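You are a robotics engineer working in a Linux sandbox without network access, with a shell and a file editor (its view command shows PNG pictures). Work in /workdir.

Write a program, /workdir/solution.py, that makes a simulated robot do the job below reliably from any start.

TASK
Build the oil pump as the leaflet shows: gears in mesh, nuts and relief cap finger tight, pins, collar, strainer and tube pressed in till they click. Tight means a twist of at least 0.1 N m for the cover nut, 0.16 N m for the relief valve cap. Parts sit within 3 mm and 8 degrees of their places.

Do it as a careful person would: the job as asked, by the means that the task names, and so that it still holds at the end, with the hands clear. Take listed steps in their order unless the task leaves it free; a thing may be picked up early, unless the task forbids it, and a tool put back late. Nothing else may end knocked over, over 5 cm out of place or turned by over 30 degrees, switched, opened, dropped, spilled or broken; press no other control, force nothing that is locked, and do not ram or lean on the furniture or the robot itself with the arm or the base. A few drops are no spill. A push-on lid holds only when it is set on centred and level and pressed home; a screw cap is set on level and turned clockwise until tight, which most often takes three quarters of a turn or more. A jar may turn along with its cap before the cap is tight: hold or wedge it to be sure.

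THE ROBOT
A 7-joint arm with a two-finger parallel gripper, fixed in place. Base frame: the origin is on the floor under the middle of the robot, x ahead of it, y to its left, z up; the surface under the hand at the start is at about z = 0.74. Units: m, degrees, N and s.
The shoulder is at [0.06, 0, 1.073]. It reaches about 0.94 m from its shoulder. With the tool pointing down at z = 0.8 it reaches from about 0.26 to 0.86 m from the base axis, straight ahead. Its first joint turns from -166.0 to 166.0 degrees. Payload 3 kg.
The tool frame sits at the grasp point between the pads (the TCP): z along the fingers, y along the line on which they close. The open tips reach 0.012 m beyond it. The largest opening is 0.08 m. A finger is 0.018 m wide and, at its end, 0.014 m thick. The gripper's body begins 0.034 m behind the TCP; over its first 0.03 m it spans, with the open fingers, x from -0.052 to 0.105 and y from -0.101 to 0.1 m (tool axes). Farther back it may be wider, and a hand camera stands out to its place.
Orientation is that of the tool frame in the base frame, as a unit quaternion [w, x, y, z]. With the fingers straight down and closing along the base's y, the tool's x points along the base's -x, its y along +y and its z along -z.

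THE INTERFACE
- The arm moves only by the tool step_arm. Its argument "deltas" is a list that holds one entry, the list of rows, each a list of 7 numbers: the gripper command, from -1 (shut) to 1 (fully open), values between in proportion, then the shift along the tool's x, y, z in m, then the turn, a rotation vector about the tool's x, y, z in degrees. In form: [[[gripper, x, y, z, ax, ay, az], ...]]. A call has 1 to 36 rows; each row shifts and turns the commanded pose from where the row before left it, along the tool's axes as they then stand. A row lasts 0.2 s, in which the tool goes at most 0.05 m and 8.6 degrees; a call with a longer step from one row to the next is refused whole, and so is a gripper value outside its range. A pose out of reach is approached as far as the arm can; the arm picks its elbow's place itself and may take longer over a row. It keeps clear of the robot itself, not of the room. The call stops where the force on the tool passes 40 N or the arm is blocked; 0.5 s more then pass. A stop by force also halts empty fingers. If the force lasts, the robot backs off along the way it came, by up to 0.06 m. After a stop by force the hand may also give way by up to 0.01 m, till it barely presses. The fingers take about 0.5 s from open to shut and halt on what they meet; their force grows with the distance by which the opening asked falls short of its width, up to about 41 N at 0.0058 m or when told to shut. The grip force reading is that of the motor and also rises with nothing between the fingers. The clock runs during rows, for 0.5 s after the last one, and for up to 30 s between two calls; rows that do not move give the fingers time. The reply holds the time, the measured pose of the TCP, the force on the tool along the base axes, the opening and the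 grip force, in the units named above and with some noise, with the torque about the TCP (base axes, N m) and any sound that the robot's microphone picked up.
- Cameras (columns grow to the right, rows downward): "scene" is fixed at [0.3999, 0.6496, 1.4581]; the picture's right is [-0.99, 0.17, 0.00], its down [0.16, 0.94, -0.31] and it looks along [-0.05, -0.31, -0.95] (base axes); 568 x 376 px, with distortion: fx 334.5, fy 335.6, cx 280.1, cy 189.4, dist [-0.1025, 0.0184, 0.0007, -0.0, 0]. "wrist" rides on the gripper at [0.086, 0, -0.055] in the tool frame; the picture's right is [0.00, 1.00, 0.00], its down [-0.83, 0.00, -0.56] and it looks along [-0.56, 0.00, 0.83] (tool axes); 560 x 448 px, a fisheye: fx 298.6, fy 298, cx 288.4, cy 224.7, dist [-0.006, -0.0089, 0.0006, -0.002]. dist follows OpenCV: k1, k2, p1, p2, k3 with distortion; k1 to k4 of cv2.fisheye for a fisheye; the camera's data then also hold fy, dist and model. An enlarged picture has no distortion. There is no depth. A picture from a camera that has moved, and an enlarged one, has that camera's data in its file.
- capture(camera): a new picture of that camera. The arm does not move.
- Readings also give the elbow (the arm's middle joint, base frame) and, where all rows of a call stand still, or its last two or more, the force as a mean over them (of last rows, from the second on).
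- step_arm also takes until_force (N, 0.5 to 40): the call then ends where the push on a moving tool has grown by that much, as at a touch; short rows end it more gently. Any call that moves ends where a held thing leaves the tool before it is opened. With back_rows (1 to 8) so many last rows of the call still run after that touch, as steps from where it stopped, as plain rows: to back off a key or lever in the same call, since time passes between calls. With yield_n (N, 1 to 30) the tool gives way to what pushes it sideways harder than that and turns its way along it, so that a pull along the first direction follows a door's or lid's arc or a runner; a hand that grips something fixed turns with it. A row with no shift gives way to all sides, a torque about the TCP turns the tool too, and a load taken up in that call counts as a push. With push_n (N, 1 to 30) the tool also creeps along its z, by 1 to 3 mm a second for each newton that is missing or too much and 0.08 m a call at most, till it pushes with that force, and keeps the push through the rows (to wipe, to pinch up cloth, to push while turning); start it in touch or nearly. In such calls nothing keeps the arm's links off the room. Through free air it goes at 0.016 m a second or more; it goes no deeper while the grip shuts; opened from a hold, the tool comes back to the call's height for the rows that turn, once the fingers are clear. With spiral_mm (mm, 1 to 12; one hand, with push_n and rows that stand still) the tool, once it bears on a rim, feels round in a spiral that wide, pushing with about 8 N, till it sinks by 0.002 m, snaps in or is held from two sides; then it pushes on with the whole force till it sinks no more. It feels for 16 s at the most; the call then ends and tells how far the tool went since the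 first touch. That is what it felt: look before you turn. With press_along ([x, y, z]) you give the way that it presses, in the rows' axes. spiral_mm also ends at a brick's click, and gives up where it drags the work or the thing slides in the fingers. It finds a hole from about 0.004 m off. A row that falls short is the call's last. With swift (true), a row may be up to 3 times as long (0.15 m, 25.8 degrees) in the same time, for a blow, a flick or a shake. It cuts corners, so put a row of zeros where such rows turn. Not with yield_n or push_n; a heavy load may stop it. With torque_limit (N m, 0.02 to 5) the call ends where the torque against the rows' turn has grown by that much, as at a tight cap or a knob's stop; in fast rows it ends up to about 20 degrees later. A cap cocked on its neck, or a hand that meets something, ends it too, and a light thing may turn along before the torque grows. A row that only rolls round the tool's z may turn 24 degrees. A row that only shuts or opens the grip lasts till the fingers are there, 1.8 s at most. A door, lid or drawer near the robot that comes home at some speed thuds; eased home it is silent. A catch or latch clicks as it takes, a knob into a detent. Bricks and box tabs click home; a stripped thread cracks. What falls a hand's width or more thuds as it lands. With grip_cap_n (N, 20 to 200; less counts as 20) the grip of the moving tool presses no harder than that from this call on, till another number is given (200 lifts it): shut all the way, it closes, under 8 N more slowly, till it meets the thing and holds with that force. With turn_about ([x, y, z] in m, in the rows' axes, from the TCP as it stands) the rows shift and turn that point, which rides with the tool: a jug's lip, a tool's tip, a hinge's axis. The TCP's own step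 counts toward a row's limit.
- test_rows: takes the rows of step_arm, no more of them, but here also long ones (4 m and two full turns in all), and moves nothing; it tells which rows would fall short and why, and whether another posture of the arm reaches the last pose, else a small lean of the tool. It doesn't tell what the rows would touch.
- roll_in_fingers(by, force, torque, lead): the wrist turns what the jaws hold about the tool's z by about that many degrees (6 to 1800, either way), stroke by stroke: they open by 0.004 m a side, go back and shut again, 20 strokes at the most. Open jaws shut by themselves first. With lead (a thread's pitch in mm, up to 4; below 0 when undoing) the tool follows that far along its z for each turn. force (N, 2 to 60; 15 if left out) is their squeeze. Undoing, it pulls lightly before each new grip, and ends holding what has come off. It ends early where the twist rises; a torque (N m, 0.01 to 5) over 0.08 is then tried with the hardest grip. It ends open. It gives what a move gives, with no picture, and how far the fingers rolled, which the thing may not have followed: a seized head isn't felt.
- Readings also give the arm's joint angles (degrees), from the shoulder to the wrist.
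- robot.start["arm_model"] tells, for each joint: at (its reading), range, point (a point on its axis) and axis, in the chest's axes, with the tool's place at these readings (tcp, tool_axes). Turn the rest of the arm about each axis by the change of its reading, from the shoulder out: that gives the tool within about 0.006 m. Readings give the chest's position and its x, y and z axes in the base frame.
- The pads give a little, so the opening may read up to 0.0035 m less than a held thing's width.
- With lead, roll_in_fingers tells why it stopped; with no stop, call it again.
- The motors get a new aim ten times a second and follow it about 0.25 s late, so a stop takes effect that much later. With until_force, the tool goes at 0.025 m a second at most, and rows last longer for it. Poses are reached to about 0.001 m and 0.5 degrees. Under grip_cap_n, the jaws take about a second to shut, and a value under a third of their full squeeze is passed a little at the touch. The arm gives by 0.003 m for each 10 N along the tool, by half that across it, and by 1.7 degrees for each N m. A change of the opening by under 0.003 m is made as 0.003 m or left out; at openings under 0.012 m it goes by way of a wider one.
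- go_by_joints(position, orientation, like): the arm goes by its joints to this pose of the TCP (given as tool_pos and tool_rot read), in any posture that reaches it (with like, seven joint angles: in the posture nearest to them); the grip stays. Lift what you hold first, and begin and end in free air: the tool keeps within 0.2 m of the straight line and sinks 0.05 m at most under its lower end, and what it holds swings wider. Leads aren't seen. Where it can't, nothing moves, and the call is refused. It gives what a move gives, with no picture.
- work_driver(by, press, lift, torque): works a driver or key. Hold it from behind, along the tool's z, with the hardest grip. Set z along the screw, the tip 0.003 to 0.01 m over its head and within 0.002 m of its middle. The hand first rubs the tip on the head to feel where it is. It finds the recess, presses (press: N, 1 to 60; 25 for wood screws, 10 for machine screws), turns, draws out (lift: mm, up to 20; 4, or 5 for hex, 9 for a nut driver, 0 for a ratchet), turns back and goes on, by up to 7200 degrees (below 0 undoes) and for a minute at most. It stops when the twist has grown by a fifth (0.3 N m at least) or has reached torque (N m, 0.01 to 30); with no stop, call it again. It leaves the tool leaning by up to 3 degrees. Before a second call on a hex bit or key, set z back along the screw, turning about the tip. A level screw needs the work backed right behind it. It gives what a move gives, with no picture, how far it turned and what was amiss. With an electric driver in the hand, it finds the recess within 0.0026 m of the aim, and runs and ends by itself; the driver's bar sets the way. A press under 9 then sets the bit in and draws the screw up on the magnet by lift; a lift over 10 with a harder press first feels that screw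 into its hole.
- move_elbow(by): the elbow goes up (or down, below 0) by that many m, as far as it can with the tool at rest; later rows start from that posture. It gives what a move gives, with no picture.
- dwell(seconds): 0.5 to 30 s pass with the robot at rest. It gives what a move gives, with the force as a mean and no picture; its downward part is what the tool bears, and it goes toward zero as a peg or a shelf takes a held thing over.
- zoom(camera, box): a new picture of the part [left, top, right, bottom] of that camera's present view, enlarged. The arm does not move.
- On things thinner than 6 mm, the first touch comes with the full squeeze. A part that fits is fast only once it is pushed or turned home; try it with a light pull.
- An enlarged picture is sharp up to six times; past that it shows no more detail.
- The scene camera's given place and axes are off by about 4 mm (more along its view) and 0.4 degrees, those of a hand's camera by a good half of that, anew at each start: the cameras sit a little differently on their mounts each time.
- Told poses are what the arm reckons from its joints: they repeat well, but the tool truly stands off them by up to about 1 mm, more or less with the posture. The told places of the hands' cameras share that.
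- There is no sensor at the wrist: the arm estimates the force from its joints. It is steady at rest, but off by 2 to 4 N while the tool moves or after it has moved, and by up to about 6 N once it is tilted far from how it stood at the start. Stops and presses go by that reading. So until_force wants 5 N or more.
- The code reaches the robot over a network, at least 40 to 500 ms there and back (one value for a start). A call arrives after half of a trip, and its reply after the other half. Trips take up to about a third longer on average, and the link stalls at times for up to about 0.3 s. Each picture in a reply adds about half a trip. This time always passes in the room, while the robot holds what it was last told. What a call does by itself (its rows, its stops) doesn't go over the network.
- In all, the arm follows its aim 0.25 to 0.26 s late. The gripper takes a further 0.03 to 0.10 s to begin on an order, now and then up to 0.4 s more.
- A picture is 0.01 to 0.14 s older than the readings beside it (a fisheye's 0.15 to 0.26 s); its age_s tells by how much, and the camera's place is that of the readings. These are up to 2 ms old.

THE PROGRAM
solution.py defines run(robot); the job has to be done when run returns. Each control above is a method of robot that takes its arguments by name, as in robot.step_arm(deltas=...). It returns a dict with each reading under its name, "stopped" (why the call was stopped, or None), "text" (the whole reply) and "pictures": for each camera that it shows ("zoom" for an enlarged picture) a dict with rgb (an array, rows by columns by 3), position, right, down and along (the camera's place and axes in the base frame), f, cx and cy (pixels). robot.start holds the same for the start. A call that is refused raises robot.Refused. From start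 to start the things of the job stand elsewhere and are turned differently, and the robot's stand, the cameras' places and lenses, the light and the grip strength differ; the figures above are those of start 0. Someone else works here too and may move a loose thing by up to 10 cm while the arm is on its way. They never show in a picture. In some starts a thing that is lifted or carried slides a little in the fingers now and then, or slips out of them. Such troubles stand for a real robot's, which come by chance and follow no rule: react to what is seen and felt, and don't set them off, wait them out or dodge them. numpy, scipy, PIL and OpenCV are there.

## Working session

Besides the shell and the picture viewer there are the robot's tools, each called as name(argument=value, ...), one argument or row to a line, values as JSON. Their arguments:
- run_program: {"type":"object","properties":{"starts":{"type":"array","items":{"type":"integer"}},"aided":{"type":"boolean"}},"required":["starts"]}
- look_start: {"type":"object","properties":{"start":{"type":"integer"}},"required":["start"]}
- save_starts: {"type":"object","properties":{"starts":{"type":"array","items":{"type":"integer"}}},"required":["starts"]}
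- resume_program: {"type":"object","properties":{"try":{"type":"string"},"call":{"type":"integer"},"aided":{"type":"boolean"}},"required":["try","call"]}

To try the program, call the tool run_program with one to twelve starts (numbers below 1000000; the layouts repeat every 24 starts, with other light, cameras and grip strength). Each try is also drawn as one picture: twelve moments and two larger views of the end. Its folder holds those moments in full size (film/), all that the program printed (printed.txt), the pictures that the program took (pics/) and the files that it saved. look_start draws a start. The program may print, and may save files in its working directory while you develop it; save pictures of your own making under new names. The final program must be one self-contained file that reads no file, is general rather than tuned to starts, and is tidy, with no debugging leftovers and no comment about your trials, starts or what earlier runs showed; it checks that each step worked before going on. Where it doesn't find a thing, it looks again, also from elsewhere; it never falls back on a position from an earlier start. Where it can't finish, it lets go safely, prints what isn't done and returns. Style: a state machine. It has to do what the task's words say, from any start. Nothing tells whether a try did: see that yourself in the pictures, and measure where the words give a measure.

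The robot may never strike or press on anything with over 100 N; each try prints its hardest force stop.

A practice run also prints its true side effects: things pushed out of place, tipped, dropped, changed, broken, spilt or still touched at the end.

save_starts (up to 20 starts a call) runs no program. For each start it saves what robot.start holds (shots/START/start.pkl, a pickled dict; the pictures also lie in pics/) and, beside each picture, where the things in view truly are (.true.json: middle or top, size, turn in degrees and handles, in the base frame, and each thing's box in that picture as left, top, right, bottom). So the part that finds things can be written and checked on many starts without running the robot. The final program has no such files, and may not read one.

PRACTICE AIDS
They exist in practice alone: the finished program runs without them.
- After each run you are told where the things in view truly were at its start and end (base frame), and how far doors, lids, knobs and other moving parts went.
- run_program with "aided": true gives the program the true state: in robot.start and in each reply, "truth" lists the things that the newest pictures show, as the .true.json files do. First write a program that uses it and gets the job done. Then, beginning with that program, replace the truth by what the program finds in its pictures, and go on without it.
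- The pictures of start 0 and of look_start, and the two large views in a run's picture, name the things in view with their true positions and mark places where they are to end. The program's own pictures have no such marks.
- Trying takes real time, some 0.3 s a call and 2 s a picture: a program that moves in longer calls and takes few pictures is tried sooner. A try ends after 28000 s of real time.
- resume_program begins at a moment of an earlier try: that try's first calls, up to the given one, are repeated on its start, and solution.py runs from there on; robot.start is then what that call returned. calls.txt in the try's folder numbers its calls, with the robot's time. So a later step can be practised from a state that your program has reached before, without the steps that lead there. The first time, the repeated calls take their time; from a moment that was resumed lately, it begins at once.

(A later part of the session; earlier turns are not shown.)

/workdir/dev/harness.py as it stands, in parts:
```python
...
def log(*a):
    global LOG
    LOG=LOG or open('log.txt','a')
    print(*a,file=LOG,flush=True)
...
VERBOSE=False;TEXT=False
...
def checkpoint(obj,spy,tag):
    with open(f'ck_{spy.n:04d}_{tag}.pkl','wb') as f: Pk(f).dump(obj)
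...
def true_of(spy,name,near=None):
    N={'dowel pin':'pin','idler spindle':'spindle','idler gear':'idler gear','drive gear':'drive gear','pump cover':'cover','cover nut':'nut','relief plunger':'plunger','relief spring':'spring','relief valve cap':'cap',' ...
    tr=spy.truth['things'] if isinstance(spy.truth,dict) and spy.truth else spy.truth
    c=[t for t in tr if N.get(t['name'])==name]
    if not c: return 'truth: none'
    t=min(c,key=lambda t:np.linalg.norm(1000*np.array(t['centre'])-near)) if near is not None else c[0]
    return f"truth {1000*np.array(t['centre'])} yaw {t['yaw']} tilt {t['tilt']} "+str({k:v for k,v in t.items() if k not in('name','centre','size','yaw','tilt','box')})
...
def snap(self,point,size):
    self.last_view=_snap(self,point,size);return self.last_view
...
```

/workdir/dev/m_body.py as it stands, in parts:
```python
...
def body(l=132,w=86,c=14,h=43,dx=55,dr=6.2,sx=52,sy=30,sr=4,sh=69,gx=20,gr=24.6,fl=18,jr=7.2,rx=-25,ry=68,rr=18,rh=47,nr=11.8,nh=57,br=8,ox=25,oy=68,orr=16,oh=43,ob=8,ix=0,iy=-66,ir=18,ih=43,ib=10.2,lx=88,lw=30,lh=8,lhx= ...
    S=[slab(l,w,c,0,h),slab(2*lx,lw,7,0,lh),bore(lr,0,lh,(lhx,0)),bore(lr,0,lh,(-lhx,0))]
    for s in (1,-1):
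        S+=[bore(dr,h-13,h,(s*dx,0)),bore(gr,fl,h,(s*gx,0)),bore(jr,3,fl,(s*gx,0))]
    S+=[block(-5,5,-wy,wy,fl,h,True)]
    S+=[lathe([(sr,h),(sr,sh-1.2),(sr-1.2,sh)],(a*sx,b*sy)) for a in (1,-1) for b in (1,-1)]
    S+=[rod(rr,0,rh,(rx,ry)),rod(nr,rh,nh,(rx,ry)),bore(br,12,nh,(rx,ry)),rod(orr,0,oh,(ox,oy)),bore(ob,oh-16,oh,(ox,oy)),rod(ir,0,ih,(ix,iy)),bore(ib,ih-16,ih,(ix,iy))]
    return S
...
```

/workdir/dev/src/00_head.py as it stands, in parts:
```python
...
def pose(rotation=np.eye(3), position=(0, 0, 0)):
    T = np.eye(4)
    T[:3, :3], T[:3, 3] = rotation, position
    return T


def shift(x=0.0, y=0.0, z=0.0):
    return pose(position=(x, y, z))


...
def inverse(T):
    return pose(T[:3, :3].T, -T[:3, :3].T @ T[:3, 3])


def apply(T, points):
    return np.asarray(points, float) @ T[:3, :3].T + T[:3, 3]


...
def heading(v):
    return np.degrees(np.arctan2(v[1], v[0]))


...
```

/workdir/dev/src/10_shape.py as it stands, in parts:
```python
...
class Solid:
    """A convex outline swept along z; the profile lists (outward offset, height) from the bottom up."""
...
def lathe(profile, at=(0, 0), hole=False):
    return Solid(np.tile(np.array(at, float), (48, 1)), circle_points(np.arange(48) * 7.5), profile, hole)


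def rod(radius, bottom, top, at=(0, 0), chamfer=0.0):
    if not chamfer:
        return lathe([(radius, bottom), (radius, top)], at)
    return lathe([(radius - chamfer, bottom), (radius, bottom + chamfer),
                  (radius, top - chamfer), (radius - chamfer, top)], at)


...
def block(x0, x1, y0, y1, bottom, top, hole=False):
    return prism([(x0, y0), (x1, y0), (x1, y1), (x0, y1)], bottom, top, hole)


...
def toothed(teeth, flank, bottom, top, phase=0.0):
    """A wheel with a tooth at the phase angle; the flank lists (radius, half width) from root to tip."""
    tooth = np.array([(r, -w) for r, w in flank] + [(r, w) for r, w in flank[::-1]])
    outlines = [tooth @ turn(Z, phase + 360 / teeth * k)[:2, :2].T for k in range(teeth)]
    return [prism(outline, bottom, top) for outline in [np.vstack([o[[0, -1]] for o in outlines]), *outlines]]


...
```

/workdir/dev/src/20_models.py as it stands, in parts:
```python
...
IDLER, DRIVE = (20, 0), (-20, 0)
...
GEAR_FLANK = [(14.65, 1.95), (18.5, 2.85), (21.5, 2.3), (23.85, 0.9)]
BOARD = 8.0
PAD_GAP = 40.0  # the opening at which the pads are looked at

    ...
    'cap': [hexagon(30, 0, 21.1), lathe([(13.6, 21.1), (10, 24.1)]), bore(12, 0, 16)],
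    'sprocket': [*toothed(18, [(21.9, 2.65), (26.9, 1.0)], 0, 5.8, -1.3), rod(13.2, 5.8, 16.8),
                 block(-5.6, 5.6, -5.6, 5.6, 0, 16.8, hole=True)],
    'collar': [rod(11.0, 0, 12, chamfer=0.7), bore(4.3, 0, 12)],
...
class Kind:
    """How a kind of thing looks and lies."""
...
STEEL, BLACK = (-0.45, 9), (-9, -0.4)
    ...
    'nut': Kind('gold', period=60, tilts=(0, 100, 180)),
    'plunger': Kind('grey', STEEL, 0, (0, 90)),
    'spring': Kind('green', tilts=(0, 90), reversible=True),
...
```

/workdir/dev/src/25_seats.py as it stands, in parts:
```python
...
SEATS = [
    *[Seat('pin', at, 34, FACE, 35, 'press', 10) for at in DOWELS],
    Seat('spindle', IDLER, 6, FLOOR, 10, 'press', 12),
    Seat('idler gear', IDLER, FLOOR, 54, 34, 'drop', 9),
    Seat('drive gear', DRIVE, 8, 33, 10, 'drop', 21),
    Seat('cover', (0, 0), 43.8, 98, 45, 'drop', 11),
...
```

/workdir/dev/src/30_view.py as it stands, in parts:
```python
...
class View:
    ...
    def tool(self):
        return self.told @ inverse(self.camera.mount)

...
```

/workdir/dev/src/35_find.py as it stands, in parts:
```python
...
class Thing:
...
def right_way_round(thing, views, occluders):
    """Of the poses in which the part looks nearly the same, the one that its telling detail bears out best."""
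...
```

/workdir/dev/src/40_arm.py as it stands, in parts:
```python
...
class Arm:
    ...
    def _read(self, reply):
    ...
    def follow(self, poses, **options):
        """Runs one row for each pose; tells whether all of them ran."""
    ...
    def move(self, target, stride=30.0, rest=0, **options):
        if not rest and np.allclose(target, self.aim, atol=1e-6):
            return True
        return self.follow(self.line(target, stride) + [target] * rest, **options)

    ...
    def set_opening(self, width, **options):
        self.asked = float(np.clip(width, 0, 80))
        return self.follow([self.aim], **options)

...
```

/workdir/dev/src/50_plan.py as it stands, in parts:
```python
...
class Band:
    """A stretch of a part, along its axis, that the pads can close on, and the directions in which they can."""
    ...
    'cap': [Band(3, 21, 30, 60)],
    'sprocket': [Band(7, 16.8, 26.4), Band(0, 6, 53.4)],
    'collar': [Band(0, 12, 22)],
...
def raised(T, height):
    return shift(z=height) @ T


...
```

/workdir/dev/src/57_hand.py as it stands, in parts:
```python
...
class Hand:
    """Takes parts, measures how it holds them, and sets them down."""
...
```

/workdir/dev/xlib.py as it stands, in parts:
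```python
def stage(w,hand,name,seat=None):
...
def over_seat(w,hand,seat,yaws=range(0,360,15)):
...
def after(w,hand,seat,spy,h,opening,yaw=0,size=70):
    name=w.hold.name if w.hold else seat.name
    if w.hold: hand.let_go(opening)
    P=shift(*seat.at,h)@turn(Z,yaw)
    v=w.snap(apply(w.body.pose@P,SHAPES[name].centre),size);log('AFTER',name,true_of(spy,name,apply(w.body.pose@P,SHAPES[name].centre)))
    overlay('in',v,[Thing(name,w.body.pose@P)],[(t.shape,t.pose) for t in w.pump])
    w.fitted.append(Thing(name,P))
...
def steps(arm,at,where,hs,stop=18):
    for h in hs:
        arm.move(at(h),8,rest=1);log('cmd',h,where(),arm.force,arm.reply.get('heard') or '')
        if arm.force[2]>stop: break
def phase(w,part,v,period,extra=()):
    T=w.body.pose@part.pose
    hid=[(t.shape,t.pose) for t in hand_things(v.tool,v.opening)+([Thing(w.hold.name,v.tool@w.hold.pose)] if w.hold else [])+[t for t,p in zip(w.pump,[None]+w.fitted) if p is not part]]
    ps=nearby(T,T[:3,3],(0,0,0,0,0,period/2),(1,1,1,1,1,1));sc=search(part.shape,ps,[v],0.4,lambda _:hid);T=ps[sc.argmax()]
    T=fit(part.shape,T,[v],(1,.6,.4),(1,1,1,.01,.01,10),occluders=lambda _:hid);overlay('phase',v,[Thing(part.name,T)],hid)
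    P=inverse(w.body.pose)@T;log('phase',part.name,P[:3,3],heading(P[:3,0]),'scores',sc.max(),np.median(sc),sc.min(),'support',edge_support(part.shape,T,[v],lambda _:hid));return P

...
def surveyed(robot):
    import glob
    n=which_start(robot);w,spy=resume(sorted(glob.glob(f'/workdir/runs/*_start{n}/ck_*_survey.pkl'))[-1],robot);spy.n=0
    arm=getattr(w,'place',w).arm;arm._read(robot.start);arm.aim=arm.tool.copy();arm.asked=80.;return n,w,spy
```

```bash
cd /workdir; cat dev/src/55_scene.py dev/src/57_hand.py dev/harness.py dev/xlib.py /tmp/x3.py dev/build.sh dev/go.sh
```

```text
# ---------------------------------------------------------------- moving about and looking

class Trouble(Exception):
    """A step did not go as planned."""


BENCH = 740.0
NO_LOAD = np.empty((0, 3))


class Workplace:
    """What is known of the bench, and the moves and looks that rest on it."""

    def __init__(self, arm):
        self.arm, self.kinematics = arm, arm.kinematics
        self.ground = self.space = self.planner = self.body = self.hold = None
        self.furniture = []     # the leaflet and the boards
        self.loose = []         # the parts that lie about
        self.fitted = []        # the parts on the pump, with their poses in the body's frame

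    @property
    def pump(self):
        return [self.body] + [Thing(part.name, self.body.pose @ part.pose) for part in self.fitted] if self.body else []

    def things(self, but=None):
        return [thing for thing in self.furniture + self.pump + self.loose if thing is not but]

    def map_bench(self, ground, unknown=0):
        self.ground, self.space = ground, Space(ground, self.kinematics, unknown)
        self.planner = Planner(self.space)

    def travel(self, tool, joints):
        """Goes to a pose in free air by a way that is clear."""
        arm, space = self.arm, self.space
        space.fill(self.things())
        load, opening = self.hold.load if self.hold else NO_LOAD, max(arm.opening, arm.asked)
        lifts = [space.travel_rise(T, opening, load) for T in (arm.aim, tool)]
        ends = [raised(T, max(lift + 8, 0)) for T, lift in zip((arm.aim, tool), lifts)]
        first, last = (self.kinematics.solve(T, q, 0) for T, q in zip(ends, (arm.joints, joints)))
        way = None if first is None or last is None else self.planner.way(first, last, opening, load)
        if way is None:
            raise Trouble('there is no clear way for the arm')
        stops = [self.kinematics.forward(q)[0] for q in way[:-1]] + ends[1:]
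        if not (arm.move(ends[0]) and all(map(arm.jump, stops, way)) and arm.move(tool)):
            raise Trouble('the arm was stopped on its way')

    def hover(self, stance, height):
        """Goes to that height over a stance."""
        tool = raised(stance.tool, height)
        joints = self.kinematics.solve(tool, stance.joints, 0)
        self.travel(tool, stance.joints if joints is None else joints)

    def viewpoints(self, point, distance, sides):
        """Options (cost, tool, None) that show the point from that far, for each side (yaw, elevation)."""
        for yaw, elevation in sides:
            R = tool_down(yaw, 60 - elevation)[:3, :3]
            eye = point + distance * (np.cos(np.radians(elevation)) * level(yaw) + np.sin(np.radians(elevation)) * Z)
            yield (90 - elevation) / 40, pose(R, eye - R @ self.arm.camera.mount[:3, 3]), None

    def look(self, point, distance, size, sides=tuple(itertools.product(range(0, 360, 30), (88, 74, 60)))):
        """A view of size mm around the point, from the handiest of the sides; None if the arm reaches none."""
        self.space.fill(self.things())
        options = [o for o in self.viewpoints(point, distance, sides) if self.space.travel_rise(o[1], 80, NO_LOAD) < 0]
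        for stance in self.planner.stances(options, self.arm.joints, 12)[:1]:
            self.travel(stance.tool, stance.joints)
            return self.snap(point, size)
        return None

    def snap(self, point, size):
        self.arm.rest()
        return self.arm.picture(point, size)

    def overview(self, point):
        """A wide view from high above; needs no map."""
        options = self.viewpoints(point, 560, itertools.product(range(0, 360, 30), (88, 76)))
        stances = [Stance(tool, q, cost + self.kinematics.strain(q) + np.abs(q - self.arm.joints).max() / 200)
                   for cost, tool, _ in options for q in self.kinematics.postures(tool)]
        if stances:
            stance = min(stances, key=lambda stance: stance.cost)
            self.arm.jump(stance.tool, stance.joints)
        return self.snap(point, 1100)

    def bench_axes(self):
        """The middle of the mat's front edge, and the directions along that edge and away from the robot."""
        outline = np.c_[self.ground.outline, np.full(4, self.ground.table)]
        edges = [(a + b) / 2 for a, b in zip(outline, np.roll(outline, 1, axis=0))]
        front = min(edges, key=lambda middle: np.hypot(*middle[:2]))
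        away = unit(outline.mean(0) - front)
        return front, np.cross(Z, away), away

    def find_furniture(self):
        """Finds the mat, the leaflet and the body in wide views."""
        arm = self.arm
        arm.move(raised(arm.aim, max(BENCH + 380 - arm.aim[2, 3], 0)))
        ahead = heading(arm.tool[:3, 3] - self.kinematics.shoulder)
        views = [self.overview(self.kinematics.shoulder * [1, 1, 0] + 580 * level(ahead) + BENCH * Z)]
        self.ground = Ground(BENCH, views)
        front, along, away = self.bench_axes()
        middle = front + 230 * away - along * (front @ along)
        views += [self.overview(middle + side * along) for side in sorted((-240, 0, 280), key=lambda side: np.linalg.norm(
            middle + side * along - arm.tool[:3, 3]))[1:]]
        self.map_bench(Ground(BENCH, views), unknown=95)
        self.furniture, self.body = [], None
        leaflet = find_large('leaflet', views, [], self.ground)
        self.furniture = [leaflet] if leaflet else []
        self.body = find_large('body', views, self.furniture, self.ground)
        if self.body is None:
            raise Trouble('the pump body is not to be seen')
        return views

    def calibrate_camera(self):
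        """Corrects the camera from close views of the body, and measures the bench's height by it."""
        centre, views = self.body.centre, []
        outward = heading(centre - self.kinematics.shoulder)
        for yaw, elevation, distance in ((270, 70, 280), (20, 80, 300), (90, 80, 300), (180, 62, 240)):
            sides = [(outward + yaw + offset, elevation) for offset in (0, 25, -25)]
            views += filter(None, [self.look(centre, distance, 210, sides)])
        self.arm.set_opening(PAD_GAP)
        pads = self.snap(apply(self.arm.tool, [0, 0, -5]), 80)
        self.arm.set_opening(80)
        self.body = Thing('body', calibrate(self.arm.camera, self.body.pose, views, pads))
        self.ground.table = self.body.pose[2, 3]

    def tiles(self, rows=(110, 310)):
        """Views that cover the bench in reach, one after the other."""
        front, along, away = self.bench_axes()
        front -= along * (front @ along)
        sides = np.arange(-480, 601, 180)[::int(np.sign(-self.arm.tool[:3, 3] @ along)) or 1]
        for k, depth in enumerate(rows):
            for side in sides[::1 if k % 2 == 0 else -1]:
                point = front + depth * away + side * along
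                if self.ground.margin(point) > 0 and np.hypot(*(point - self.kinematics.shoulder)[:2]) < 920:
                    yield from filter(None, [self.look(point, 440, 380)])

    def survey(self):
        """Finds all that is on the bench."""
        overviews = self.find_furniture()
        self.calibrate_camera()
        tiles = list(self.tiles())
        self.furniture = [climb(self.ground.lower(leaflet), [Evidence(v, [], self.ground) for v in overviews + tiles])
                          for leaflet in self.furniture]
        for name in BOARDS:
            board = find_large(name, overviews, self.things(), self.ground)
            if board:
                self.furniture.append(self.square_up(board, tiles))
        self.ground.lay([thing for thing in self.furniture if thing.name in BOARDS] + [self.body])
        self.loose = detect([seat.name for seat in SEATS], tiles, self.things(), self.ground)
        self.map_bench(self.ground)

    def square_up(self, board, views):
        """A roughly placed board, fitted to closer views either way round."""
        evidences = [Evidence(view, self.things(), self.ground) for view in views if view.sees(board.centre, -60)]
        hiders = {evidence.view: evidence.hiders() for evidence in evidences}
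        poses = [relocate(board.shape, board.pose @ turn(Z, flip), list(hiders), 8, 3, hiders.get) for flip in (0, 180)]
        return max((judge(Thing(board.name, T), evidences) for T in poses), key=lambda thing: thing.quality)

# ---------------------------------------------------------------- handling parts

class Lost(Trouble):
    """The part is no longer in the fingers."""


class Hand:
    """Takes parts, measures how it holds them, and sets them down."""

    def __init__(self, place):
        self.place, self.arm = place, place.arm

    def sight(self, thing, stance):
        """The part as a close view from above the stance shows it; None if it is not there."""
        place = self.place
        place.hover(stance, 85 + thing.shape.radius / 2)
        view = place.snap(thing.centre, 2.4 * thing.shape.radius + 60)
        evidence = Evidence(view, place.things(but=thing), place.ground)
        seen = refine(thing, [evidence], place.ground)
        support = edge_support(seen.shape, seen.pose, [view], lambda _: evidence.hiders())
        return seen if max(seen.quality, support - 0.05) > 0.55 else None

    def grasp(self, thing, stance):
        """Takes the part and lifts it a little."""
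        place, arm, hold = self.place, self.arm, stance.hold
        arm.asked = hold.clear
        over = raised(stance.tool, max(apply(thing.pose, thing.shape.hull)[:, 2].max() - stance.tool[2, 3], 0) + 22)
        arm.move(raised(stance.tool, max(arm.aim[2, 3] - stance.tool[2, 3], 50)))
        if not (arm.move(over, 20) and arm.move(stance.tool, 4, until_force=8)):
            arm.move(raised(arm.aim, 40))
            raise Trouble(f'the fingers met something over the {thing.name}')
        arm.set_opening(0)
        if not hold.width - 6 < arm.opening < hold.width + 3:
            self.let_go(hold.clear)
            raise Trouble(f'the fingers missed the {thing.name}')
        place.loose.remove(thing)
        place.hold = Hold(hold.name, inverse(arm.tool) @ stance.tool @ hold.pose, hold.width, hold.clear)
        place.hold.pose[1, 3] = hold.pose[1, 3]
        arm.move(raised(arm.aim, 30), 15)

    def let_go(self, opening):
        """Opens the fingers and draws them back."""
        arm = self.arm
        arm.set_opening(opening)
        self.place.hold = None
        arm.move(arm.aim @ shift(z=-45), 12)

    def check_hold(self):
        hold = self.place.hold
        if self.arm.opening < hold.width - 7:
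            raise Lost(f'the {hold.name} slipped out of the fingers')

    def inspect(self):
        """Measures how the part sits in the fingers."""
        hold, shape = self.place.hold, SHAPES[self.place.hold.name]
        view = self.place.snap(apply(self.arm.tool @ hold.pose, shape.centre), 2.2 * shape.radius + 25)
        self.check_hold()
        hiders = [(thing.shape, thing.pose) for thing in hand_things(view.tool, view.opening)]
        T, axes = view.tool @ hold.pose, view.tool[:3, :3]
        poses = nearby(T, apply(view.tool, [0, 0, PAD_MIDDLE]), (2, 0, 2, 0, 6, 0), (0.7, 1, 0.7, 1, 2, 1), axes)
        T = poses[search(shape, poses, [view], 0.3, lambda _: hiders).argmax()]
        T = fit(shape, T, [view], (1.2, 0.8, 0.5, 0.4), (2, 1, 2, 2, 8, 3), axes, lambda _: hiders)

        # One picture tells distance poorly, so a small change along the line of sight is mostly left out.
        was, now = apply(view.tool @ hold.pose, shape.centre), apply(T, shape.centre)
        ray = unit(now - view.eye)
        doubt = 1 / (1 + (np.linalg.norm(now - was) / 1.6) ** 4)
        hold.pose = inverse(view.tool) @ shift(*-doubt * np.dot(now - was, ray) * ray) @ T
        return edge_support(shape, T, [view], lambda _: hiders)

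    def set_down(self, stance):
        """Lowers the held part onto the bench and leaves it there."""
        place, arm, hold = self.place, self.arm, self.place.hold
        place.hover(stance, 25)
        self.check_hold()
        beyond = np.clip(-place.space.rise(stance.tool, hold.width, hold.width + 12), 0, 1.3)
        if arm.move(raised(stance.tool, 4), 8, until_force=8):
            arm.move(raised(stance.tool, -beyond), 1, until_force=5)
        thing = Thing(hold.name, arm.tool @ hold.pose)
        self.let_go(hold.width + 12)
        place.loose.append(place.ground.settle(thing))
        return place.loose[-1]

# ================= dev harness (not part of the final program)
import pickle,time,os,sys,traceback,base64,zlib,json
from PIL import Image
np.set_printoptions(precision=2,suppress=True,linewidth=200)
LOG=None
def log(*a):
    global LOG
    LOG=LOG or open('log.txt','a')
    print(*a,file=LOG,flush=True)
class Spy:
    """counts and logs the calls"""
    def __init__(s,robot,n=0): s.r=robot;s.n=n;s.start=robot.start;s.Refused=robot.Refused;s.truth={};s.t=0
    def __getattr__(s,name):
        f=getattr(s.r,name)
        def g(**k):
            try: r=f(**k)
            except s.r.Refused as e: log('   REFUSED',name,str(e)[:300]);raise
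            s.n+=1;s.t=r.get('time_s',s.t)
            if r.get('truth'): s.truth=r['truth']
            opts={a:b for a,b in k.items() if a not in('deltas','position','orientation','like','box','camera','seconds')}
            known=('time_s','tool_pos','tool_rot','ft_force','ft_torque','opening','grip_force','joint angles','elbow','chest position','chest axes','mean force','text','pictures','stopped','truth')
            more={a:b for a,b in r.items() if a not in known and not a.startswith(("joints allow","stopped in","stops so far"))}
            if name!='zoom' and (VERBOSE or opts or r.get('stopped') or more):
                log(f'   [{s.n} t{s.t:.1f}] {name}',len(k['deltas'][0]) if 'deltas' in k else '',opts,'p',np.round(1000*np.array(r['tool_pos']),1),'F',np.round(r.get('mean force',r['ft_force']),1),'M',np.round(r['ft_torque'],2),f"w {1000*r['opening']:.1f} g {r['grip_force']:.0f}",(r.get('stopped') or '')[:70],more or '')
            if TEXT and opts: log('      TEXT',r['text'].replace('\n',' | '))
            return r
        return g
VERBOSE=False;TEXT=False
class Pk(pickle.Pickler):
    def persistent_id(s,o):
        if isinstance(o,Spy): return 'robot'
        if isinstance(o,type) and o.__name__ in globals() and globals()[o.__name__] is o and o.__module__==__name__: return 'cls:'+o.__name__
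        if isinstance(o,(Space,Planner)): return 'none'
        if isinstance(o,Seat): return 'seat:%d'%[id(x) for x in SEATS].index(id(o))
class Un(pickle.Unpickler):
    def persistent_load(s,p):
        return s.spy if p=='robot' else None if p=='none' else SEATS[int(p[5:])] if p.startswith('seat:') else globals()[p[4:]]
def checkpoint(obj,spy,tag):
    with open(f'ck_{spy.n:04d}_{tag}.pkl','wb') as f: Pk(f).dump(obj)
def restore(path,robot):
    u=Un(open(path,'rb'));u.spy=Spy(robot,int(os.path.basename(path)[3:7]));return u.load(),u.spy
_picture=Arm.picture
def picture(self,point,size):
    v=_picture(self,point,size);n=self.robot.n;v.n=n;v.truth=self.robot.truth
    cv2.imwrite(f'v{n:04d}.jpg',v.rgb[:,:,::-1],[cv2.IMWRITE_JPEG_QUALITY,97,cv2.IMWRITE_JPEG_SAMPLING_FACTOR,cv2.IMWRITE_JPEG_SAMPLING_FACTOR_444])
    with open('views.jsonl','a') as f: f.write(json.dumps(dict(n=n,told=v.told.tolist(),f=v.f,c=v.centre.tolist(),opening=v.opening,mount=self.camera.mount.tolist(),corr=self.camera.correction.tolist(),mat=self.camera.mat.tolist(),truth=v.truth))+'\n')
    return v
Arm.picture=picture
def show(t): return f'{t.name} q{t.quality:.2f} at {t.centre.round(1)} lean {lean_of(t.pose):.1f}'
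def resume(path,robot):
    w,spy=restore(path,robot);p=getattr(w,'place',w);p.map_bench(p.ground);return w,spy
def true_of(spy,name,near=None):
    N={'dowel pin':'pin','idler spindle':'spindle','idler gear':'idler gear','drive gear':'drive gear','pump cover':'cover','cover nut':'nut','relief plunger':'plunger','relief spring':'spring','relief valve cap':'cap','drive sprocket':'sprocket','retaining collar':'collar','outlet tube':'tube','pickup strainer':'strainer','oil pump body':'body'}
    tr=spy.truth['things'] if isinstance(spy.truth,dict) and spy.truth else spy.truth
    c=[t for t in tr if N.get(t['name'])==name]
    if not c: return 'truth: none'
    t=min(c,key=lambda t:np.linalg.norm(1000*np.array(t['centre'])-near)) if near is not None else c[0]
    return f"truth {1000*np.array(t['centre'])} yaw {t['yaw']} tilt {t['tilt']} "+str({k:v for k,v in t.items() if k not in('name','centre','size','yaw','tilt','box')})
def overlay(tag,view,things,hiders=()):
    im=view.rgb.copy()
    for t in things:
        e=find_edges(t.shape,t.pose,view,0.6,hiders,most=500)
        if e:
            for u in view.project(apply(t.pose,e.points)): cv2.circle(im,tuple(np.round(u*8).astype(int).tolist()),5,(255,0,0),-1,cv2.LINE_AA,3)
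    cv2.putText(im,tag,(4,16),0,.6,(255,255,0));cv2.imwrite(f'o{view.n:04d}_{tag}.jpg',im[:,:,::-1])
_snap=Workplace.snap
def snap(self,point,size):
    self.last_view=_snap(self,point,size);return self.last_view
Workplace.snap=snap
_inspect=Hand.inspect
def inspect(self,*a,**k):
    h=self.place.hold;before=h.pose.copy();r=_inspect(self,*a,**k);v=self.place.last_view;c=SHAPES[h.name].centre
    log(' inspect',h.name,'support',r,'moved',apply(h.pose,c)-apply(before,c),'turned',rotation_vector(h.pose@inverse(before)),'centre in tool',apply(h.pose,c),'world',apply(v.tool@h.pose,c),f'lean {lean_of(v.tool@h.pose):.1f}',true_of(self.arm.robot,h.name,apply(v.tool@h.pose,c)))
    overlay('hand',v,[Thing(h.name,v.tool@h.pose)],[(t.shape,t.pose) for t in hand_things(v.tool,v.opening)]);return r
Hand.inspect=inspect
_sight=Hand.sight
def sight(self,thing,*a,**k):
    r=_sight(self,thing,*a,**k);log(' sight',show(thing),'->',r and show(r),true_of(self.arm.robot,thing.name,thing.centre));overlay('sight',self.place.last_view,[r or thing]);return r
Hand.sight=sight
def stage(w,hand,name,seat=None):
    arm=w.arm;P=w.planner;seat=seat or [s for s in SEATS if s.name==name][0];goals=[(0,w.body.pose@shift(*seat.at,seat.home)@turn(Z,y)) for y in range(0,360,15)]
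    t=[t for t in w.loose if t.name==name][0]
    if name=='cover': goals=goals[:1]
    for k in range(4):
        def plan():
            w.space.fill(w.things(but=t))
            for f in (lambda t,q:P.to_fit(t,seat,goals,q),P.to_stand,P.to_shift):
                p=f(t,arm.joints)
                if p: return f,p
        f,p=plan();s=hand.sight(t,p);t.pose=s.pose;f,p=plan()
        if np.abs(p.joints-arm.joints).max()>40: s=hand.sight(t,p);t.pose=s.pose;f,p=plan()
        hand.grasp(t,p);hand.inspect();w.space.fill(w.things())
        if f==P.to_stand:
            att=righted(w.hold);log('lean',lean_of(att));st=P.set_downs(w.hold,att,P.free_spots(t.centre),arm.joints)[0]
        elif f==P.to_shift: st=P.lay_down(w.hold,arm.tool@w.hold.pose,t.centre,arm.joints)
        else: return
        w.hover(st,25);hand.inspect();t=hand.set_down(st);log(show(t))
def over_seat(w,hand,seat,yaws=range(0,360,15)):
    arm=w.arm;P=w.planner;w.space.fill(w.things())
    goals=lambda:[(0,w.body.pose@shift(*seat.at,seat.home)@turn(Z,y)) for y in yaws]
    st=P.places(w.hold,goals(),arm.joints,seat.spare+5)[0];w.hover(st,seat.entry-seat.home+90)
    v=w.snap(w.body.centre,200);hid=[(t.shape,t.pose) for t in hand_things(v.tool,v.opening)+[Thing(w.hold.name,v.tool@w.hold.pose)]+w.pump[1:]]
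    T=relocate(w.body.shape,w.body.pose,[v],3,1,lambda _:hid);log('body moved',T[:3,3]-w.body.pose[:3,3],rotation_vector(T@inverse(w.body.pose)),'support',edge_support(w.body.shape,T,[v],lambda _:hid));w.body.pose=T;overlay('body',v,[w.body],hid)
    w.hover(st,seat.entry-seat.home+15);hand.inspect()
    G=min((g for _,g in goals()),key=lambda g:np.linalg.norm(rotation_vector(g@inverse(arm.tool@w.hold.pose))))
    home=G@inverse(w.hold.pose);rise=w.space.rise(home,w.hold.width+6);log('rise',rise,'home tool',home[:3,3])
    return (lambda h:raised(home,h-seat.home)),(lambda:apply(inverse(w.body.pose),(arm.tool@w.hold.pose)[:3,3])),rise
def goals_of(w,seat,yaws=range(0,360,15)): return [(0,w.body.pose@shift(*seat.at,seat.home)@turn(Z,y)) for y in yaws]
def after(w,hand,seat,spy,h,opening,yaw=0,size=70):
    name=w.hold.name if w.hold else seat.name
    if w.hold: hand.let_go(opening)
    P=shift(*seat.at,h)@turn(Z,yaw)
    v=w.snap(apply(w.body.pose@P,SHAPES[name].centre),size);log('AFTER',name,true_of(spy,name,apply(w.body.pose@P,SHAPES[name].centre)))
    overlay('in',v,[Thing(name,w.body.pose@P)],[(t.shape,t.pose) for t in w.pump])
    w.fitted.append(Thing(name,P))
def lateral(arm): return arm.force
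def steps(arm,at,where,hs,stop=18):
    for h in hs:
        arm.move(at(h),8,rest=1);log('cmd',h,where(),arm.force,arm.reply.get('heard') or '')
        if arm.force[2]>stop: break
def phase(w,part,v,period,extra=()):
    T=w.body.pose@part.pose
    hid=[(t.shape,t.pose) for t in hand_things(v.tool,v.opening)+([Thing(w.hold.name,v.tool@w.hold.pose)] if w.hold else [])+[t for t,p in zip(w.pump,[None]+w.fitted) if p is not part]]
    ps=nearby(T,T[:3,3],(0,0,0,0,0,period/2),(1,1,1,1,1,1));sc=search(part.shape,ps,[v],0.4,lambda _:hid);T=ps[sc.argmax()]
    T=fit(part.shape,T,[v],(1,.6,.4),(1,1,1,.01,.01,10),occluders=lambda _:hid);overlay('phase',v,[Thing(part.name,T)],hid)
    P=inverse(w.body.pose)@T;log('phase',part.name,P[:3,3],heading(P[:3,0]),'scores',sc.max(),np.median(sc),sc.min(),'support',edge_support(part.shape,T,[v],lambda _:hid));return P

def which_start(robot):
    return min(range(12),key=lambda n:np.linalg.norm(np.subtract(pickle.load(open(f'/workdir/shots/{n}/start.pkl','rb'))['joint angles'],robot.start['joint angles'])))
def surveyed(robot):
    import glob
    n=which_start(robot);w,spy=resume(sorted(glob.glob(f'/workdir/runs/*_start{n}/ck_*_survey.pkl'))[-1],robot);spy.n=0
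    arm=getattr(w,'place',w).arm;arm._read(robot.start);arm.aim=arm.tool.copy();arm.asked=80.;return n,w,spy
def run(robot):
    global VERBOSE,TEXT
    n,w,spy=surveyed(robot);arm=w.arm;P=w.planner;hand=Hand(w);S={s.name:s for s in SEATS}
    def roll(seat,name,**k):
        arm._read(spy.roll_in_fingers(**k));arm.aim=arm.tool.copy();arm.asked=arm.opening;log(apply(inverse(w.body.pose),arm.tool[:3,3]),heading(arm.tool[:3,0]),arm.joints[6])
        v=w.snap(apply(w.body.pose,[*seat.at,62]),70);log(true_of(spy,name,v.tool[:3,3]))
    try:
      if n==7:
        stage(w,hand,'plunger');seat=SEATS[10];at,where,rise=over_seat(w,hand,seat)
        steps(arm,at,where,np.arange(60,seat.home+rise,-2.),6)
        after(w,hand,seat,spy,20,26);checkpoint(w,spy,'plunger')
        stage(w,hand,'spring');seat=SEATS[11];at,where,rise=over_seat(w,hand,seat)
        steps(arm,at,where,np.arange(60,seat.home+rise,-2.),6)
        after(w,hand,seat,spy,35,26);checkpoint(w,spy,'spring')
        stage(w,hand,'cap');seat=SEATS[12];at,where,rise=over_seat(w,hand,seat);checkpoint(w,spy,'overcap')
        steps(arm,at,where,np.arange(66,40,-1.),12);checkpoint(w,spy,'oncap');arm.move(raised(arm.tool,-1.5))
        for k in range(5):
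            roll(seat,'cap',by=360,force=20,torque=0.25,lead=1.5)
            if arm.reply['stopped']: break
      if n in (1,2):
        for name in (['tube','strainer'] if n==1 else ['strainer','tube']):
            stage(w,hand,name);seat=S[name];at,where,rise=over_seat(w,hand,seat);checkpoint(w,spy,'over'+name)
            steps(arm,at,where,np.arange(46,18,-1.5),24);h=where()[2];arm.move(arm.tool.copy())
            after(w,hand,seat,spy,h,w.hold.width+10,0,120);checkpoint(w,spy,name)
      if n==0:
        stage(w,hand,'drive gear');seat=SEATS[4];at,where,rise=over_seat(w,hand,seat);arm.move(at(35),8);arm.move(at(8),2,until_force=8)
        after(w,hand,seat,spy,8,24,0,110);d=w.fitted[-1];d.pose=phase(w,d,w.last_view,36);d.pose[:3,3]=(*DRIVE,8)
        stage(w,hand,'cover');seat=SEATS[5];at,where,rise=over_seat(w,hand,seat,[0]);arm.move(at(100),8);arm.move(at(43.5),2,until_force=8)
        after(w,hand,seat,spy,43.8,40,0,180);checkpoint(w,spy,'cover')
        v=w.snap(apply(w.body.pose,[*DRIVE,80]),50);sq=Thing('square',shift(*DRIVE,8));keep=w.fitted;w.fitted=[keep[1],sq];th=heading(phase(w,sq,v,90)[:3,0]);w.fitted=keep
        stage(w,hand,'sprocket');seat=S['sprocket'];at,where,rise=over_seat(w,hand,seat,th+90*np.arange(4));checkpoint(w,spy,'oversprocket')
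        steps(arm,at,where,np.arange(100,66,-2.),6);h=where()[2]
        after(w,hand,seat,spy,71,38,th,90);checkpoint(w,spy,'sprocket')
    except Exception: log(traceback.format_exc());print('EXC')
#!/bin/bash
# usage: dev/build.sh [extra files...]  -> solution.py
cd /workdir
cat dev/src/*.py "$@" > solution.py
python3 -c "import ast;ast.parse(open('solution.py').read())" && wc -l solution.py
#!/bin/bash
# usage: dev/go.sh RUN tag experiment.py   -> builds, prints the call number to resume at
cd /workdir; f=$(ls runs/$1*/ck_*_$2.pkl | tail -1); echo "CK='/workdir/$f'" > /tmp/ck.py; shift; shift
dev/build.sh dev/harness.py dev/xlib.py /tmp/ck.py "$@"; echo $f
```

```bash
cd /workdir; python3 - <<'E'
import re
p='dev/src/20_models.py';s=open(p).read()
s=s.replace("""    'sprocket': [*toothed(18, [(21.9, 2.65), (26.9, 1.0)], 0, 5.8, -1.3), rod(13.2, 5.8, 16.8),
                 block(-5.6, 5.6, -5.6, 5.6, 0, 16.8, hole=True)],""","""    'sprocket': [*toothed(18, [(22.0, 2.64), (26.9, 1.02)], 0, 6, -1.3), lathe([(14.1, 6), (14.1, 16.1), (13.2, 17)]),
                 Solid(0 * SQUARE, SQUARE, [(5.25, 0), (5.25, 16.1), (6.1, 17)], hole=True)],""")
s=s.replace("BOARD = 8.0\n","SQUARE = np.array([[1, 1], [-1, 1], [-1, -1], [1, -1]], float)\nBOARD = 8.0\n")
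s=s.replace("'plunger': Kind('grey', STEEL, 0, (0, 90)),","'plunger': Kind('grey', STEEL, 0, (0, 90, 180)),")
open(p,'w').write(s)
p='dev/src/50_plan.py';s=open(p).read()
s=s.replace("Band(7, 16.8, 26.4)","Band(7, 17, 28)")
open(p,'w').write(s)
p='dev/src/57_hand.py';s=open(p).read()
s=s.replace("""axes, lambda _: hiders)

        # One""","""axes, lambda _: hiders)
        if hold.name == 'sprocket':
            T = right_way_round(Thing(hold.name, T), [view], lambda _: hiders).pose

        # One""")
open(p,'w').write(s)
E
cat > /tmp/x4.py <<'E'
def run(robot):
    global VERBOSE,TEXT
    n,w,spy=surveyed(robot);arm=w.arm;P=w.planner;hand=Hand(w);S={s.name:s for s in SEATS}
    def roll(seat,name,**k):
        arm._read(spy.roll_in_fingers(**k));arm.aim=arm.tool.copy();arm.asked=arm.opening;log(apply(inverse(w.body.pose),arm.tool[:3,3]),heading(arm.tool[:3,0]),arm.joints[6])
        v=w.snap(apply(w.body.pose,[*seat.at,62]),70);log(true_of(spy,name,v.tool[:3,3]))
    def drive_cover():
        stage(w,hand,'drive gear');seat=SEATS[4];at,where,rise=over_seat(w,hand,seat);arm.move(at(35),8);arm.move(at(8),2,until_force=8)
        after(w,hand,seat,spy,8,24,0,110);d=w.fitted[-1];d.pose=phase(w,d,w.last_view,36);d.pose[:3,3]=(*DRIVE,8)
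        stage(w,hand,'cover');seat=SEATS[5];at,where,rise=over_seat(w,hand,seat,[0]);arm.move(at(100),8);arm.move(at(43.5),2,until_force=8)
        after(w,hand,seat,spy,43.8,40,0,180);checkpoint(w,spy,'cover')
    try:
      if n==1:
        stage(w,hand,'plunger');seat=SEATS[10];at,where,rise=over_seat(w,hand,seat)
        steps(arm,at,where,np.arange(60,seat.home+rise,-2.),6)
        after(w,hand,seat,spy,20,26);checkpoint(w,spy,'plunger')
        stage(w,hand,'spring');seat=SEATS[11];at,where,rise=over_seat(w,hand,seat)
        steps(arm,at,where,np.arange(60,seat.home+rise,-2.),6)
        after(w,hand,seat,spy,35,26);checkpoint(w,spy,'spring')
        stage(w,hand,'cap');seat=SEATS[12];at,where,rise=over_seat(w,hand,seat);checkpoint(w,spy,'overcap')
        steps(arm,at,where,np.arange(66,40,-1.),12);checkpoint(w,spy,'oncap');arm.move(raised(arm.tool,-1.5));TEXT=True
        for k in range(5):
            roll(seat,'cap',by=360,force=20,torque=0.25,lead=1.5)
            if arm.reply['stopped']: break
      if n==7:
        for name in ['strainer']:
            stage(w,hand,name);seat=S[name];at,where,rise=over_seat(w,hand,seat);checkpoint(w,spy,'over'+name)
            arm.move(at(46),8);arm.move(at(28),2,until_force=6);log(where());TEXT=True
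            arm.follow([arm.aim]*8,push_n=30,spiral_mm=3);log(where(),arm.opening);h=where()[2]
            after(w,hand,seat,spy,h,w.hold.width+10,0,120);checkpoint(w,spy,name)
      if n==2:
        drive_cover()
        stage(w,hand,'nut');seat=SEATS[7];at,where,rise=over_seat(w,hand,seat);checkpoint(w,spy,'overnut')
        steps(arm,at,where,np.arange(72,56,-1.5),8);arm.move(arm.tool.copy());arm.set_opening(21);log('centre')
        arm.move(pose(arm.aim[:3,:3],apply(w.body.pose,[*seat.at,60.4+15])));TEXT=True
        for k in range(3):
            roll(seat,'nut',by=900,force=15,torque=0.15,lead=1.25)
            if arm.reply['stopped']: break
      if n==0:
        drive_cover()
        v=w.snap(apply(w.body.pose,[*DRIVE,80]),50);sq=Thing('square',shift(*DRIVE,8));keep=w.fitted;w.fitted=[keep[1],sq];th=heading(phase(w,sq,v,90)[:3,0]);w.fitted=keep
        stage(w,hand,'sprocket');seat=S['sprocket'];at,where,rise=over_seat(w,hand,seat,th+90*np.arange(4));checkpoint(w,spy,'oversprocket')
        steps(arm,at,where,np.arange(100,66,-2.),6);h=where()[2]
        after(w,hand,seat,spy,71,38,th,90);checkpoint(w,spy,'sprocket')
        stage(w,hand,'collar');seat=S['collar'];at,where,rise=over_seat(w,hand,seat);checkpoint(w,spy,'overcollar')
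        steps(arm,at,where,np.arange(100,76,-1.),26);h=where()[2];arm.move(arm.tool.copy())
        after(w,hand,seat,spy,h,32,0,90);checkpoint(w,spy,'collar')
    except Exception: log(traceback.format_exc());print('EXC')
E
dev/build.sh dev/harness.py dev/xlib.py /tmp/x4.py
```

```text
2074 solution.py
```

run_program(
  starts=[0,1,2,7],
  aided=true,
)

```text
start 0: the program ran to its end; ended at 155 s after 139 calls; force stops 0; side effects: none; picture: runs/023_start0/film.png
truly, at the start (base frame, m): oil pump body middle [0.386, 0.471, 0.774], turned -45.0 degrees; idler gear middle [0.028, 0.671, 0.757], turned -136.0 degrees; drive gear middle [0.273, 0.76, 0.785], turned 156.0 degrees; pump cover middle [0.482, 0.196, 0.753], turned 143.0 degrees; relief plunger middle [0.165, 0.705, 0.759], turned 20.0 degrees; relief spring middle [0.305, 0.382, 0.755], turned 8.0 degrees; drive sprocket middle [0.619, 0.301, 0.756], turned 72.0 degrees; idler spindle middle [0.315, 0.574, 0.751], turned -9.0 degrees; dowel pin middle [0.115, 0.796, 0.746], turned -63.0 degrees; dowel pin middle [0.131, 0.466, 0.746], turned 73.0 degrees; cover nut middle [0.439, 0.308, 0.746], turned 9.0 degrees; cover nut middle [0.773, 0.283, 0.746], turned -158.0 degrees; cover nut middle [0.706, 0.163, 0.746], turned 23.0 degrees; cover nut middle [0.324, 0.276, 0.746], turned -93.0 degrees; relief valve cap middle [0.398, 0.651, 0.752], turned 114.0 degrees; retaining collar middle [0.583, 0.214, 0.746], turned -13.0 degrees
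truly, at the end (base frame, m): oil pump body middle [0.386, 0.471, 0.774], turned -45.0 degrees; idler gear middle [0.028, 0.671, 0.757], turned -136.0 degrees; drive gear middle [0.371, 0.485, 0.793], turned -156.0 degrees; pump cover middle [0.386, 0.471, 0.797], turned -45.0 degrees; relief plunger middle [0.165, 0.705, 0.759], turned 20.0 degrees; relief spring middle [0.305, 0.382, 0.755], turned 8.0 degrees; drive sprocket middle [0.372, 0.485, 0.819], turned 114.0 degrees; idler spindle middle [0.315, 0.574, 0.751], turned -9.0 degrees; dowel pin middle [0.115, 0.796, 0.746], turned -63.0 degrees; dowel pin middle [0.131, 0.466, 0.746], turned 73.0 degrees; cover nut middle [0.439, 0.308, 0.746], turned 9.0 degrees; cover nut middle [0.773, 0.283, 0.746], turned -158.0 degrees; cover nut middle [0.706, 0.163, 0.746], turned 23.0 degrees; cover nut middle [0.324, 0.276, 0.746], turned -93.0 degrees; relief valve cap middle [0.398, 0.651, 0.752], turned 114.0 degrees; retaining collar middle [0.371, 0.485, 0.835], turned 42.0 degrees

start 1: the program ran to its end; ended at 290 s after 140 calls; force stops 0; side effects: none; picture: runs/023_start1/film.png
truly, at the start (base frame, m): oil pump body middle [0.412, 0.535, 0.774], turned 131.0 degrees; idler gear middle [0.092, 0.525, 0.752], turned -40.0 degrees; drive gear middle [0.289, 0.815, 0.785], turned -156.0 degrees; pump cover middle [0.532, 0.187, 0.753], turned -48.0 degrees; relief plunger middle [0.243, 0.368, 0.751], turned 15.0 degrees; relief spring middle [0.038, 0.739, 0.755], turned 97.0 degrees; drive sprocket middle [0.578, 0.286, 0.756], turned -166.0 degrees; idler spindle middle [0.204, 0.592, 0.755], turned 102.0 degrees; dowel pin middle [0.211, 0.688, 0.754], turned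 -177.0 degrees; dowel pin middle [0.115, 0.815, 0.746], turned 14.0 degrees; cover nut middle [0.307, 0.425, 0.746], turned 68.0 degrees; cover nut middle [0.425, 0.216, 0.746], turned 156.0 degrees; cover nut middle [0.57, 0.442, 0.754], turned 163.0 degrees; relief valve cap middle [0.03, 0.644, 0.757], turned -28.0 degrees; retaining collar middle [0.53, 0.423, 0.754], turned -161.0 degrees; pickup strainer middle [0.692, 0.161, 0.76], turned 55.0 degrees
truly, at the end (base frame, m): oil pump body middle [0.412, 0.535, 0.774], turned 131.0 degrees; idler gear middle [0.092, 0.525, 0.752], turned -40.0 degrees; drive gear middle [0.289, 0.815, 0.785], turned -156.0 degrees; pump cover middle [0.532, 0.187, 0.753], turned -48.0 degrees; drive sprocket middle [0.578, 0.286, 0.756], turned -166.0 degrees; idler spindle middle [0.204, 0.594, 0.755], turned 97.0 degrees; dowel pin middle [0.21, 0.688, 0.754], turned -178.0 degrees; dowel pin middle [0.115, 0.815, 0.746], turned 14.0 degrees; cover nut middle [0.518, 0.594, 0.746], turned -48.0 degrees; cover nut middle [0.307, 0.425, 0.746], turned 68.0 degrees; cover nut middle [0.425, 0.216, 0.746], turned 156.0 degrees; cover nut middle [0.57, 0.442, 0.754], turned 163.0 degrees; relief valve cap middle [0.377, 0.472, 0.8], turned -26.0 degrees; retaining collar middle [0.53, 0.423, 0.754], turned -161.0 degrees; pickup strainer middle [0.692, 0.161, 0.76], turned 55.0 degrees; outlet tube middle [0.406, 0.296, 0.751], turned -79.0 degrees

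start 2: the program ran to its end; ended at 42 s after 28 calls; force stops 0; side effects: none; picture: runs/023_start2/film.png
truly, at the start (base frame, m): oil pump body middle [0.525, 0.478, 0.774], turned -65.0 degrees; idler gear middle [0.356, 0.564, 0.76], turned 19.0 degrees; drive gear middle [0.451, 0.698, 0.759], turned 103.0 degrees; pump cover middle [0.616, 0.132, 0.753], turned -81.0 degrees; relief plunger middle [0.414, 0.749, 0.751], turned -165.0 degrees; relief spring middle [0.452, 0.245, 0.755], turned 82.0 degrees; drive sprocket middle [0.852, 0.343, 0.748], turned -152.0 degrees; idler spindle middle [0.257, 0.419, 0.747], turned 73.0 degrees; dowel pin middle [0.18, 0.493, 0.746], turned -14.0 degrees; dowel pin middle [0.156, 0.567, 0.746], turned 145.0 degrees; cover nut middle [0.785, 0.263, 0.754], turned 115.0 degrees; cover nut middle [0.377, 0.421, 0.746], turned 82.0 degrees; cover nut middle [0.51, 0.249, 0.746], turned -128.0 degrees; cover nut middle [0.75, 0.09, 0.746], turned 138.0 degrees; relief valve cap middle [0.095, 0.638, 0.752], turned 171.0 degrees; retaining collar middle [0.607, 0.354, 0.751], turned 9.0 degrees
truly, at the end (base frame, m): oil pump body middle [0.525, 0.478, 0.774], turned -65.0 degrees; idler gear middle [0.356, 0.564, 0.76], turned 19.0 degrees; drive gear middle [0.151, 0.695, 0.759], turned 103.0 degrees; pump cover middle [0.616, 0.132, 0.753], turned -81.0 degrees; relief plunger middle [0.414, 0.749, 0.751], turned -165.0 degrees; relief spring middle [0.452, 0.245, 0.755], turned 82.0 degrees; drive sprocket middle [0.852, 0.343, 0.748], turned -152.0 degrees; idler spindle middle [0.257, 0.419, 0.747], turned 73.0 degrees; dowel pin middle [0.18, 0.493, 0.746], turned -14.0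 degrees; dowel pin middle [0.156, 0.567, 0.746], turned 145.0 degrees; cover nut middle [0.785, 0.263, 0.754], turned 115.0 degrees; relief valve cap middle [0.095, 0.638, 0.752], turned 171.0 degrees; retaining collar middle [0.607, 0.354, 0.751], turned 9.0 degrees; pickup strainer middle [0.725, 0.406, 0.764], turned 111.0 degrees; outlet tube middle [0.672, 0.262, 0.759], turned -98.0 degrees; pump kit board middle [0.301, 0.612, 0.75], turned -45.0 degrees
EXC

start 7: the program ran to its end; ended at 16 s after 12 calls; force stops 0; side effects: op strainer is still touched; picture: runs/023_start7/film.png
truly, at the start (base frame, m): oil pump body middle [0.4, 0.505, 0.774], turned -144.0 degrees; idler gear middle [0.003, 0.756, 0.752], turned -67.0 degrees; drive gear middle [0.293, 0.63, 0.793], turned 154.0 degrees; pump cover middle [0.426, 0.201, 0.753], turned -144.0 degrees; relief plunger middle [0.102, 0.459, 0.751], turned -125.0 degrees; relief spring middle [0.234, 0.424, 0.755], turned -122.0 degrees; drive sprocket middle [0.476, 0.105, 0.748], turned -132.0 degrees; idler spindle middle [0.166, 0.564, 0.755], turned -1.0 degrees; dowel pin middle [0.229, 0.768, 0.746], turned -122.0 degrees; dowel pin middle [0.118, 0.407, 0.746], turned -76.0 degrees; cover nut middle [0.38, 0.278, 0.746], turned 9.0 degrees; cover nut middle [0.331, 0.378, 0.746], turned 66.0 degrees; cover nut middle [0.629, 0.421, 0.746], turned -25.0 degrees; relief valve cap middle [0.235, 0.352, 0.752], turned 87.0 degrees; retaining collar middle [0.585, 0.243, 0.754], turned -42.0 degrees; pickup strainer middle [0.704, 0.099, 0.76], turned 82.0 degrees
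truly, at the end (base frame, m): oil pump body middle [0.4, 0.505, 0.774], turned -144.0 degrees; idler gear middle [0.003, 0.756, 0.752], turned -67.0 degrees; drive gear middle [0.293, 0.63, 0.793], turned 154.0 degrees; pump cover middle [0.426, 0.201, 0.753], turned -144.0 degrees; relief plunger middle [0.102, 0.459, 0.751], turned -125.0 degrees; relief spring middle [0.234, 0.424, 0.755], turned -122.0 degrees; drive sprocket middle [0.476, 0.105, 0.748], turned -132.0 degrees; idler spindle middle [0.166, 0.564, 0.755], turned -1.0 degrees; dowel pin middle [0.229, 0.768, 0.746], turned -122.0 degrees; dowel pin middle [0.118, 0.407, 0.746], turned -76.0 degrees; cover nut middle [0.535, 0.06, 0.746], turned -68.0 degrees; cover nut middle [0.629, 0.421, 0.746], turned -25.0 degrees; relief valve cap middle [0.235, 0.352, 0.752], turned 87.0 degrees; retaining collar middle [0.585, 0.243, 0.754], turned -42.0 degrees; pickup strainer middle [0.704, 0.099, 0.792], turned 81.0 degrees; outlet tube middle [0.486, 0.406, 0.751], turned 80.0 degrees
EXC
```

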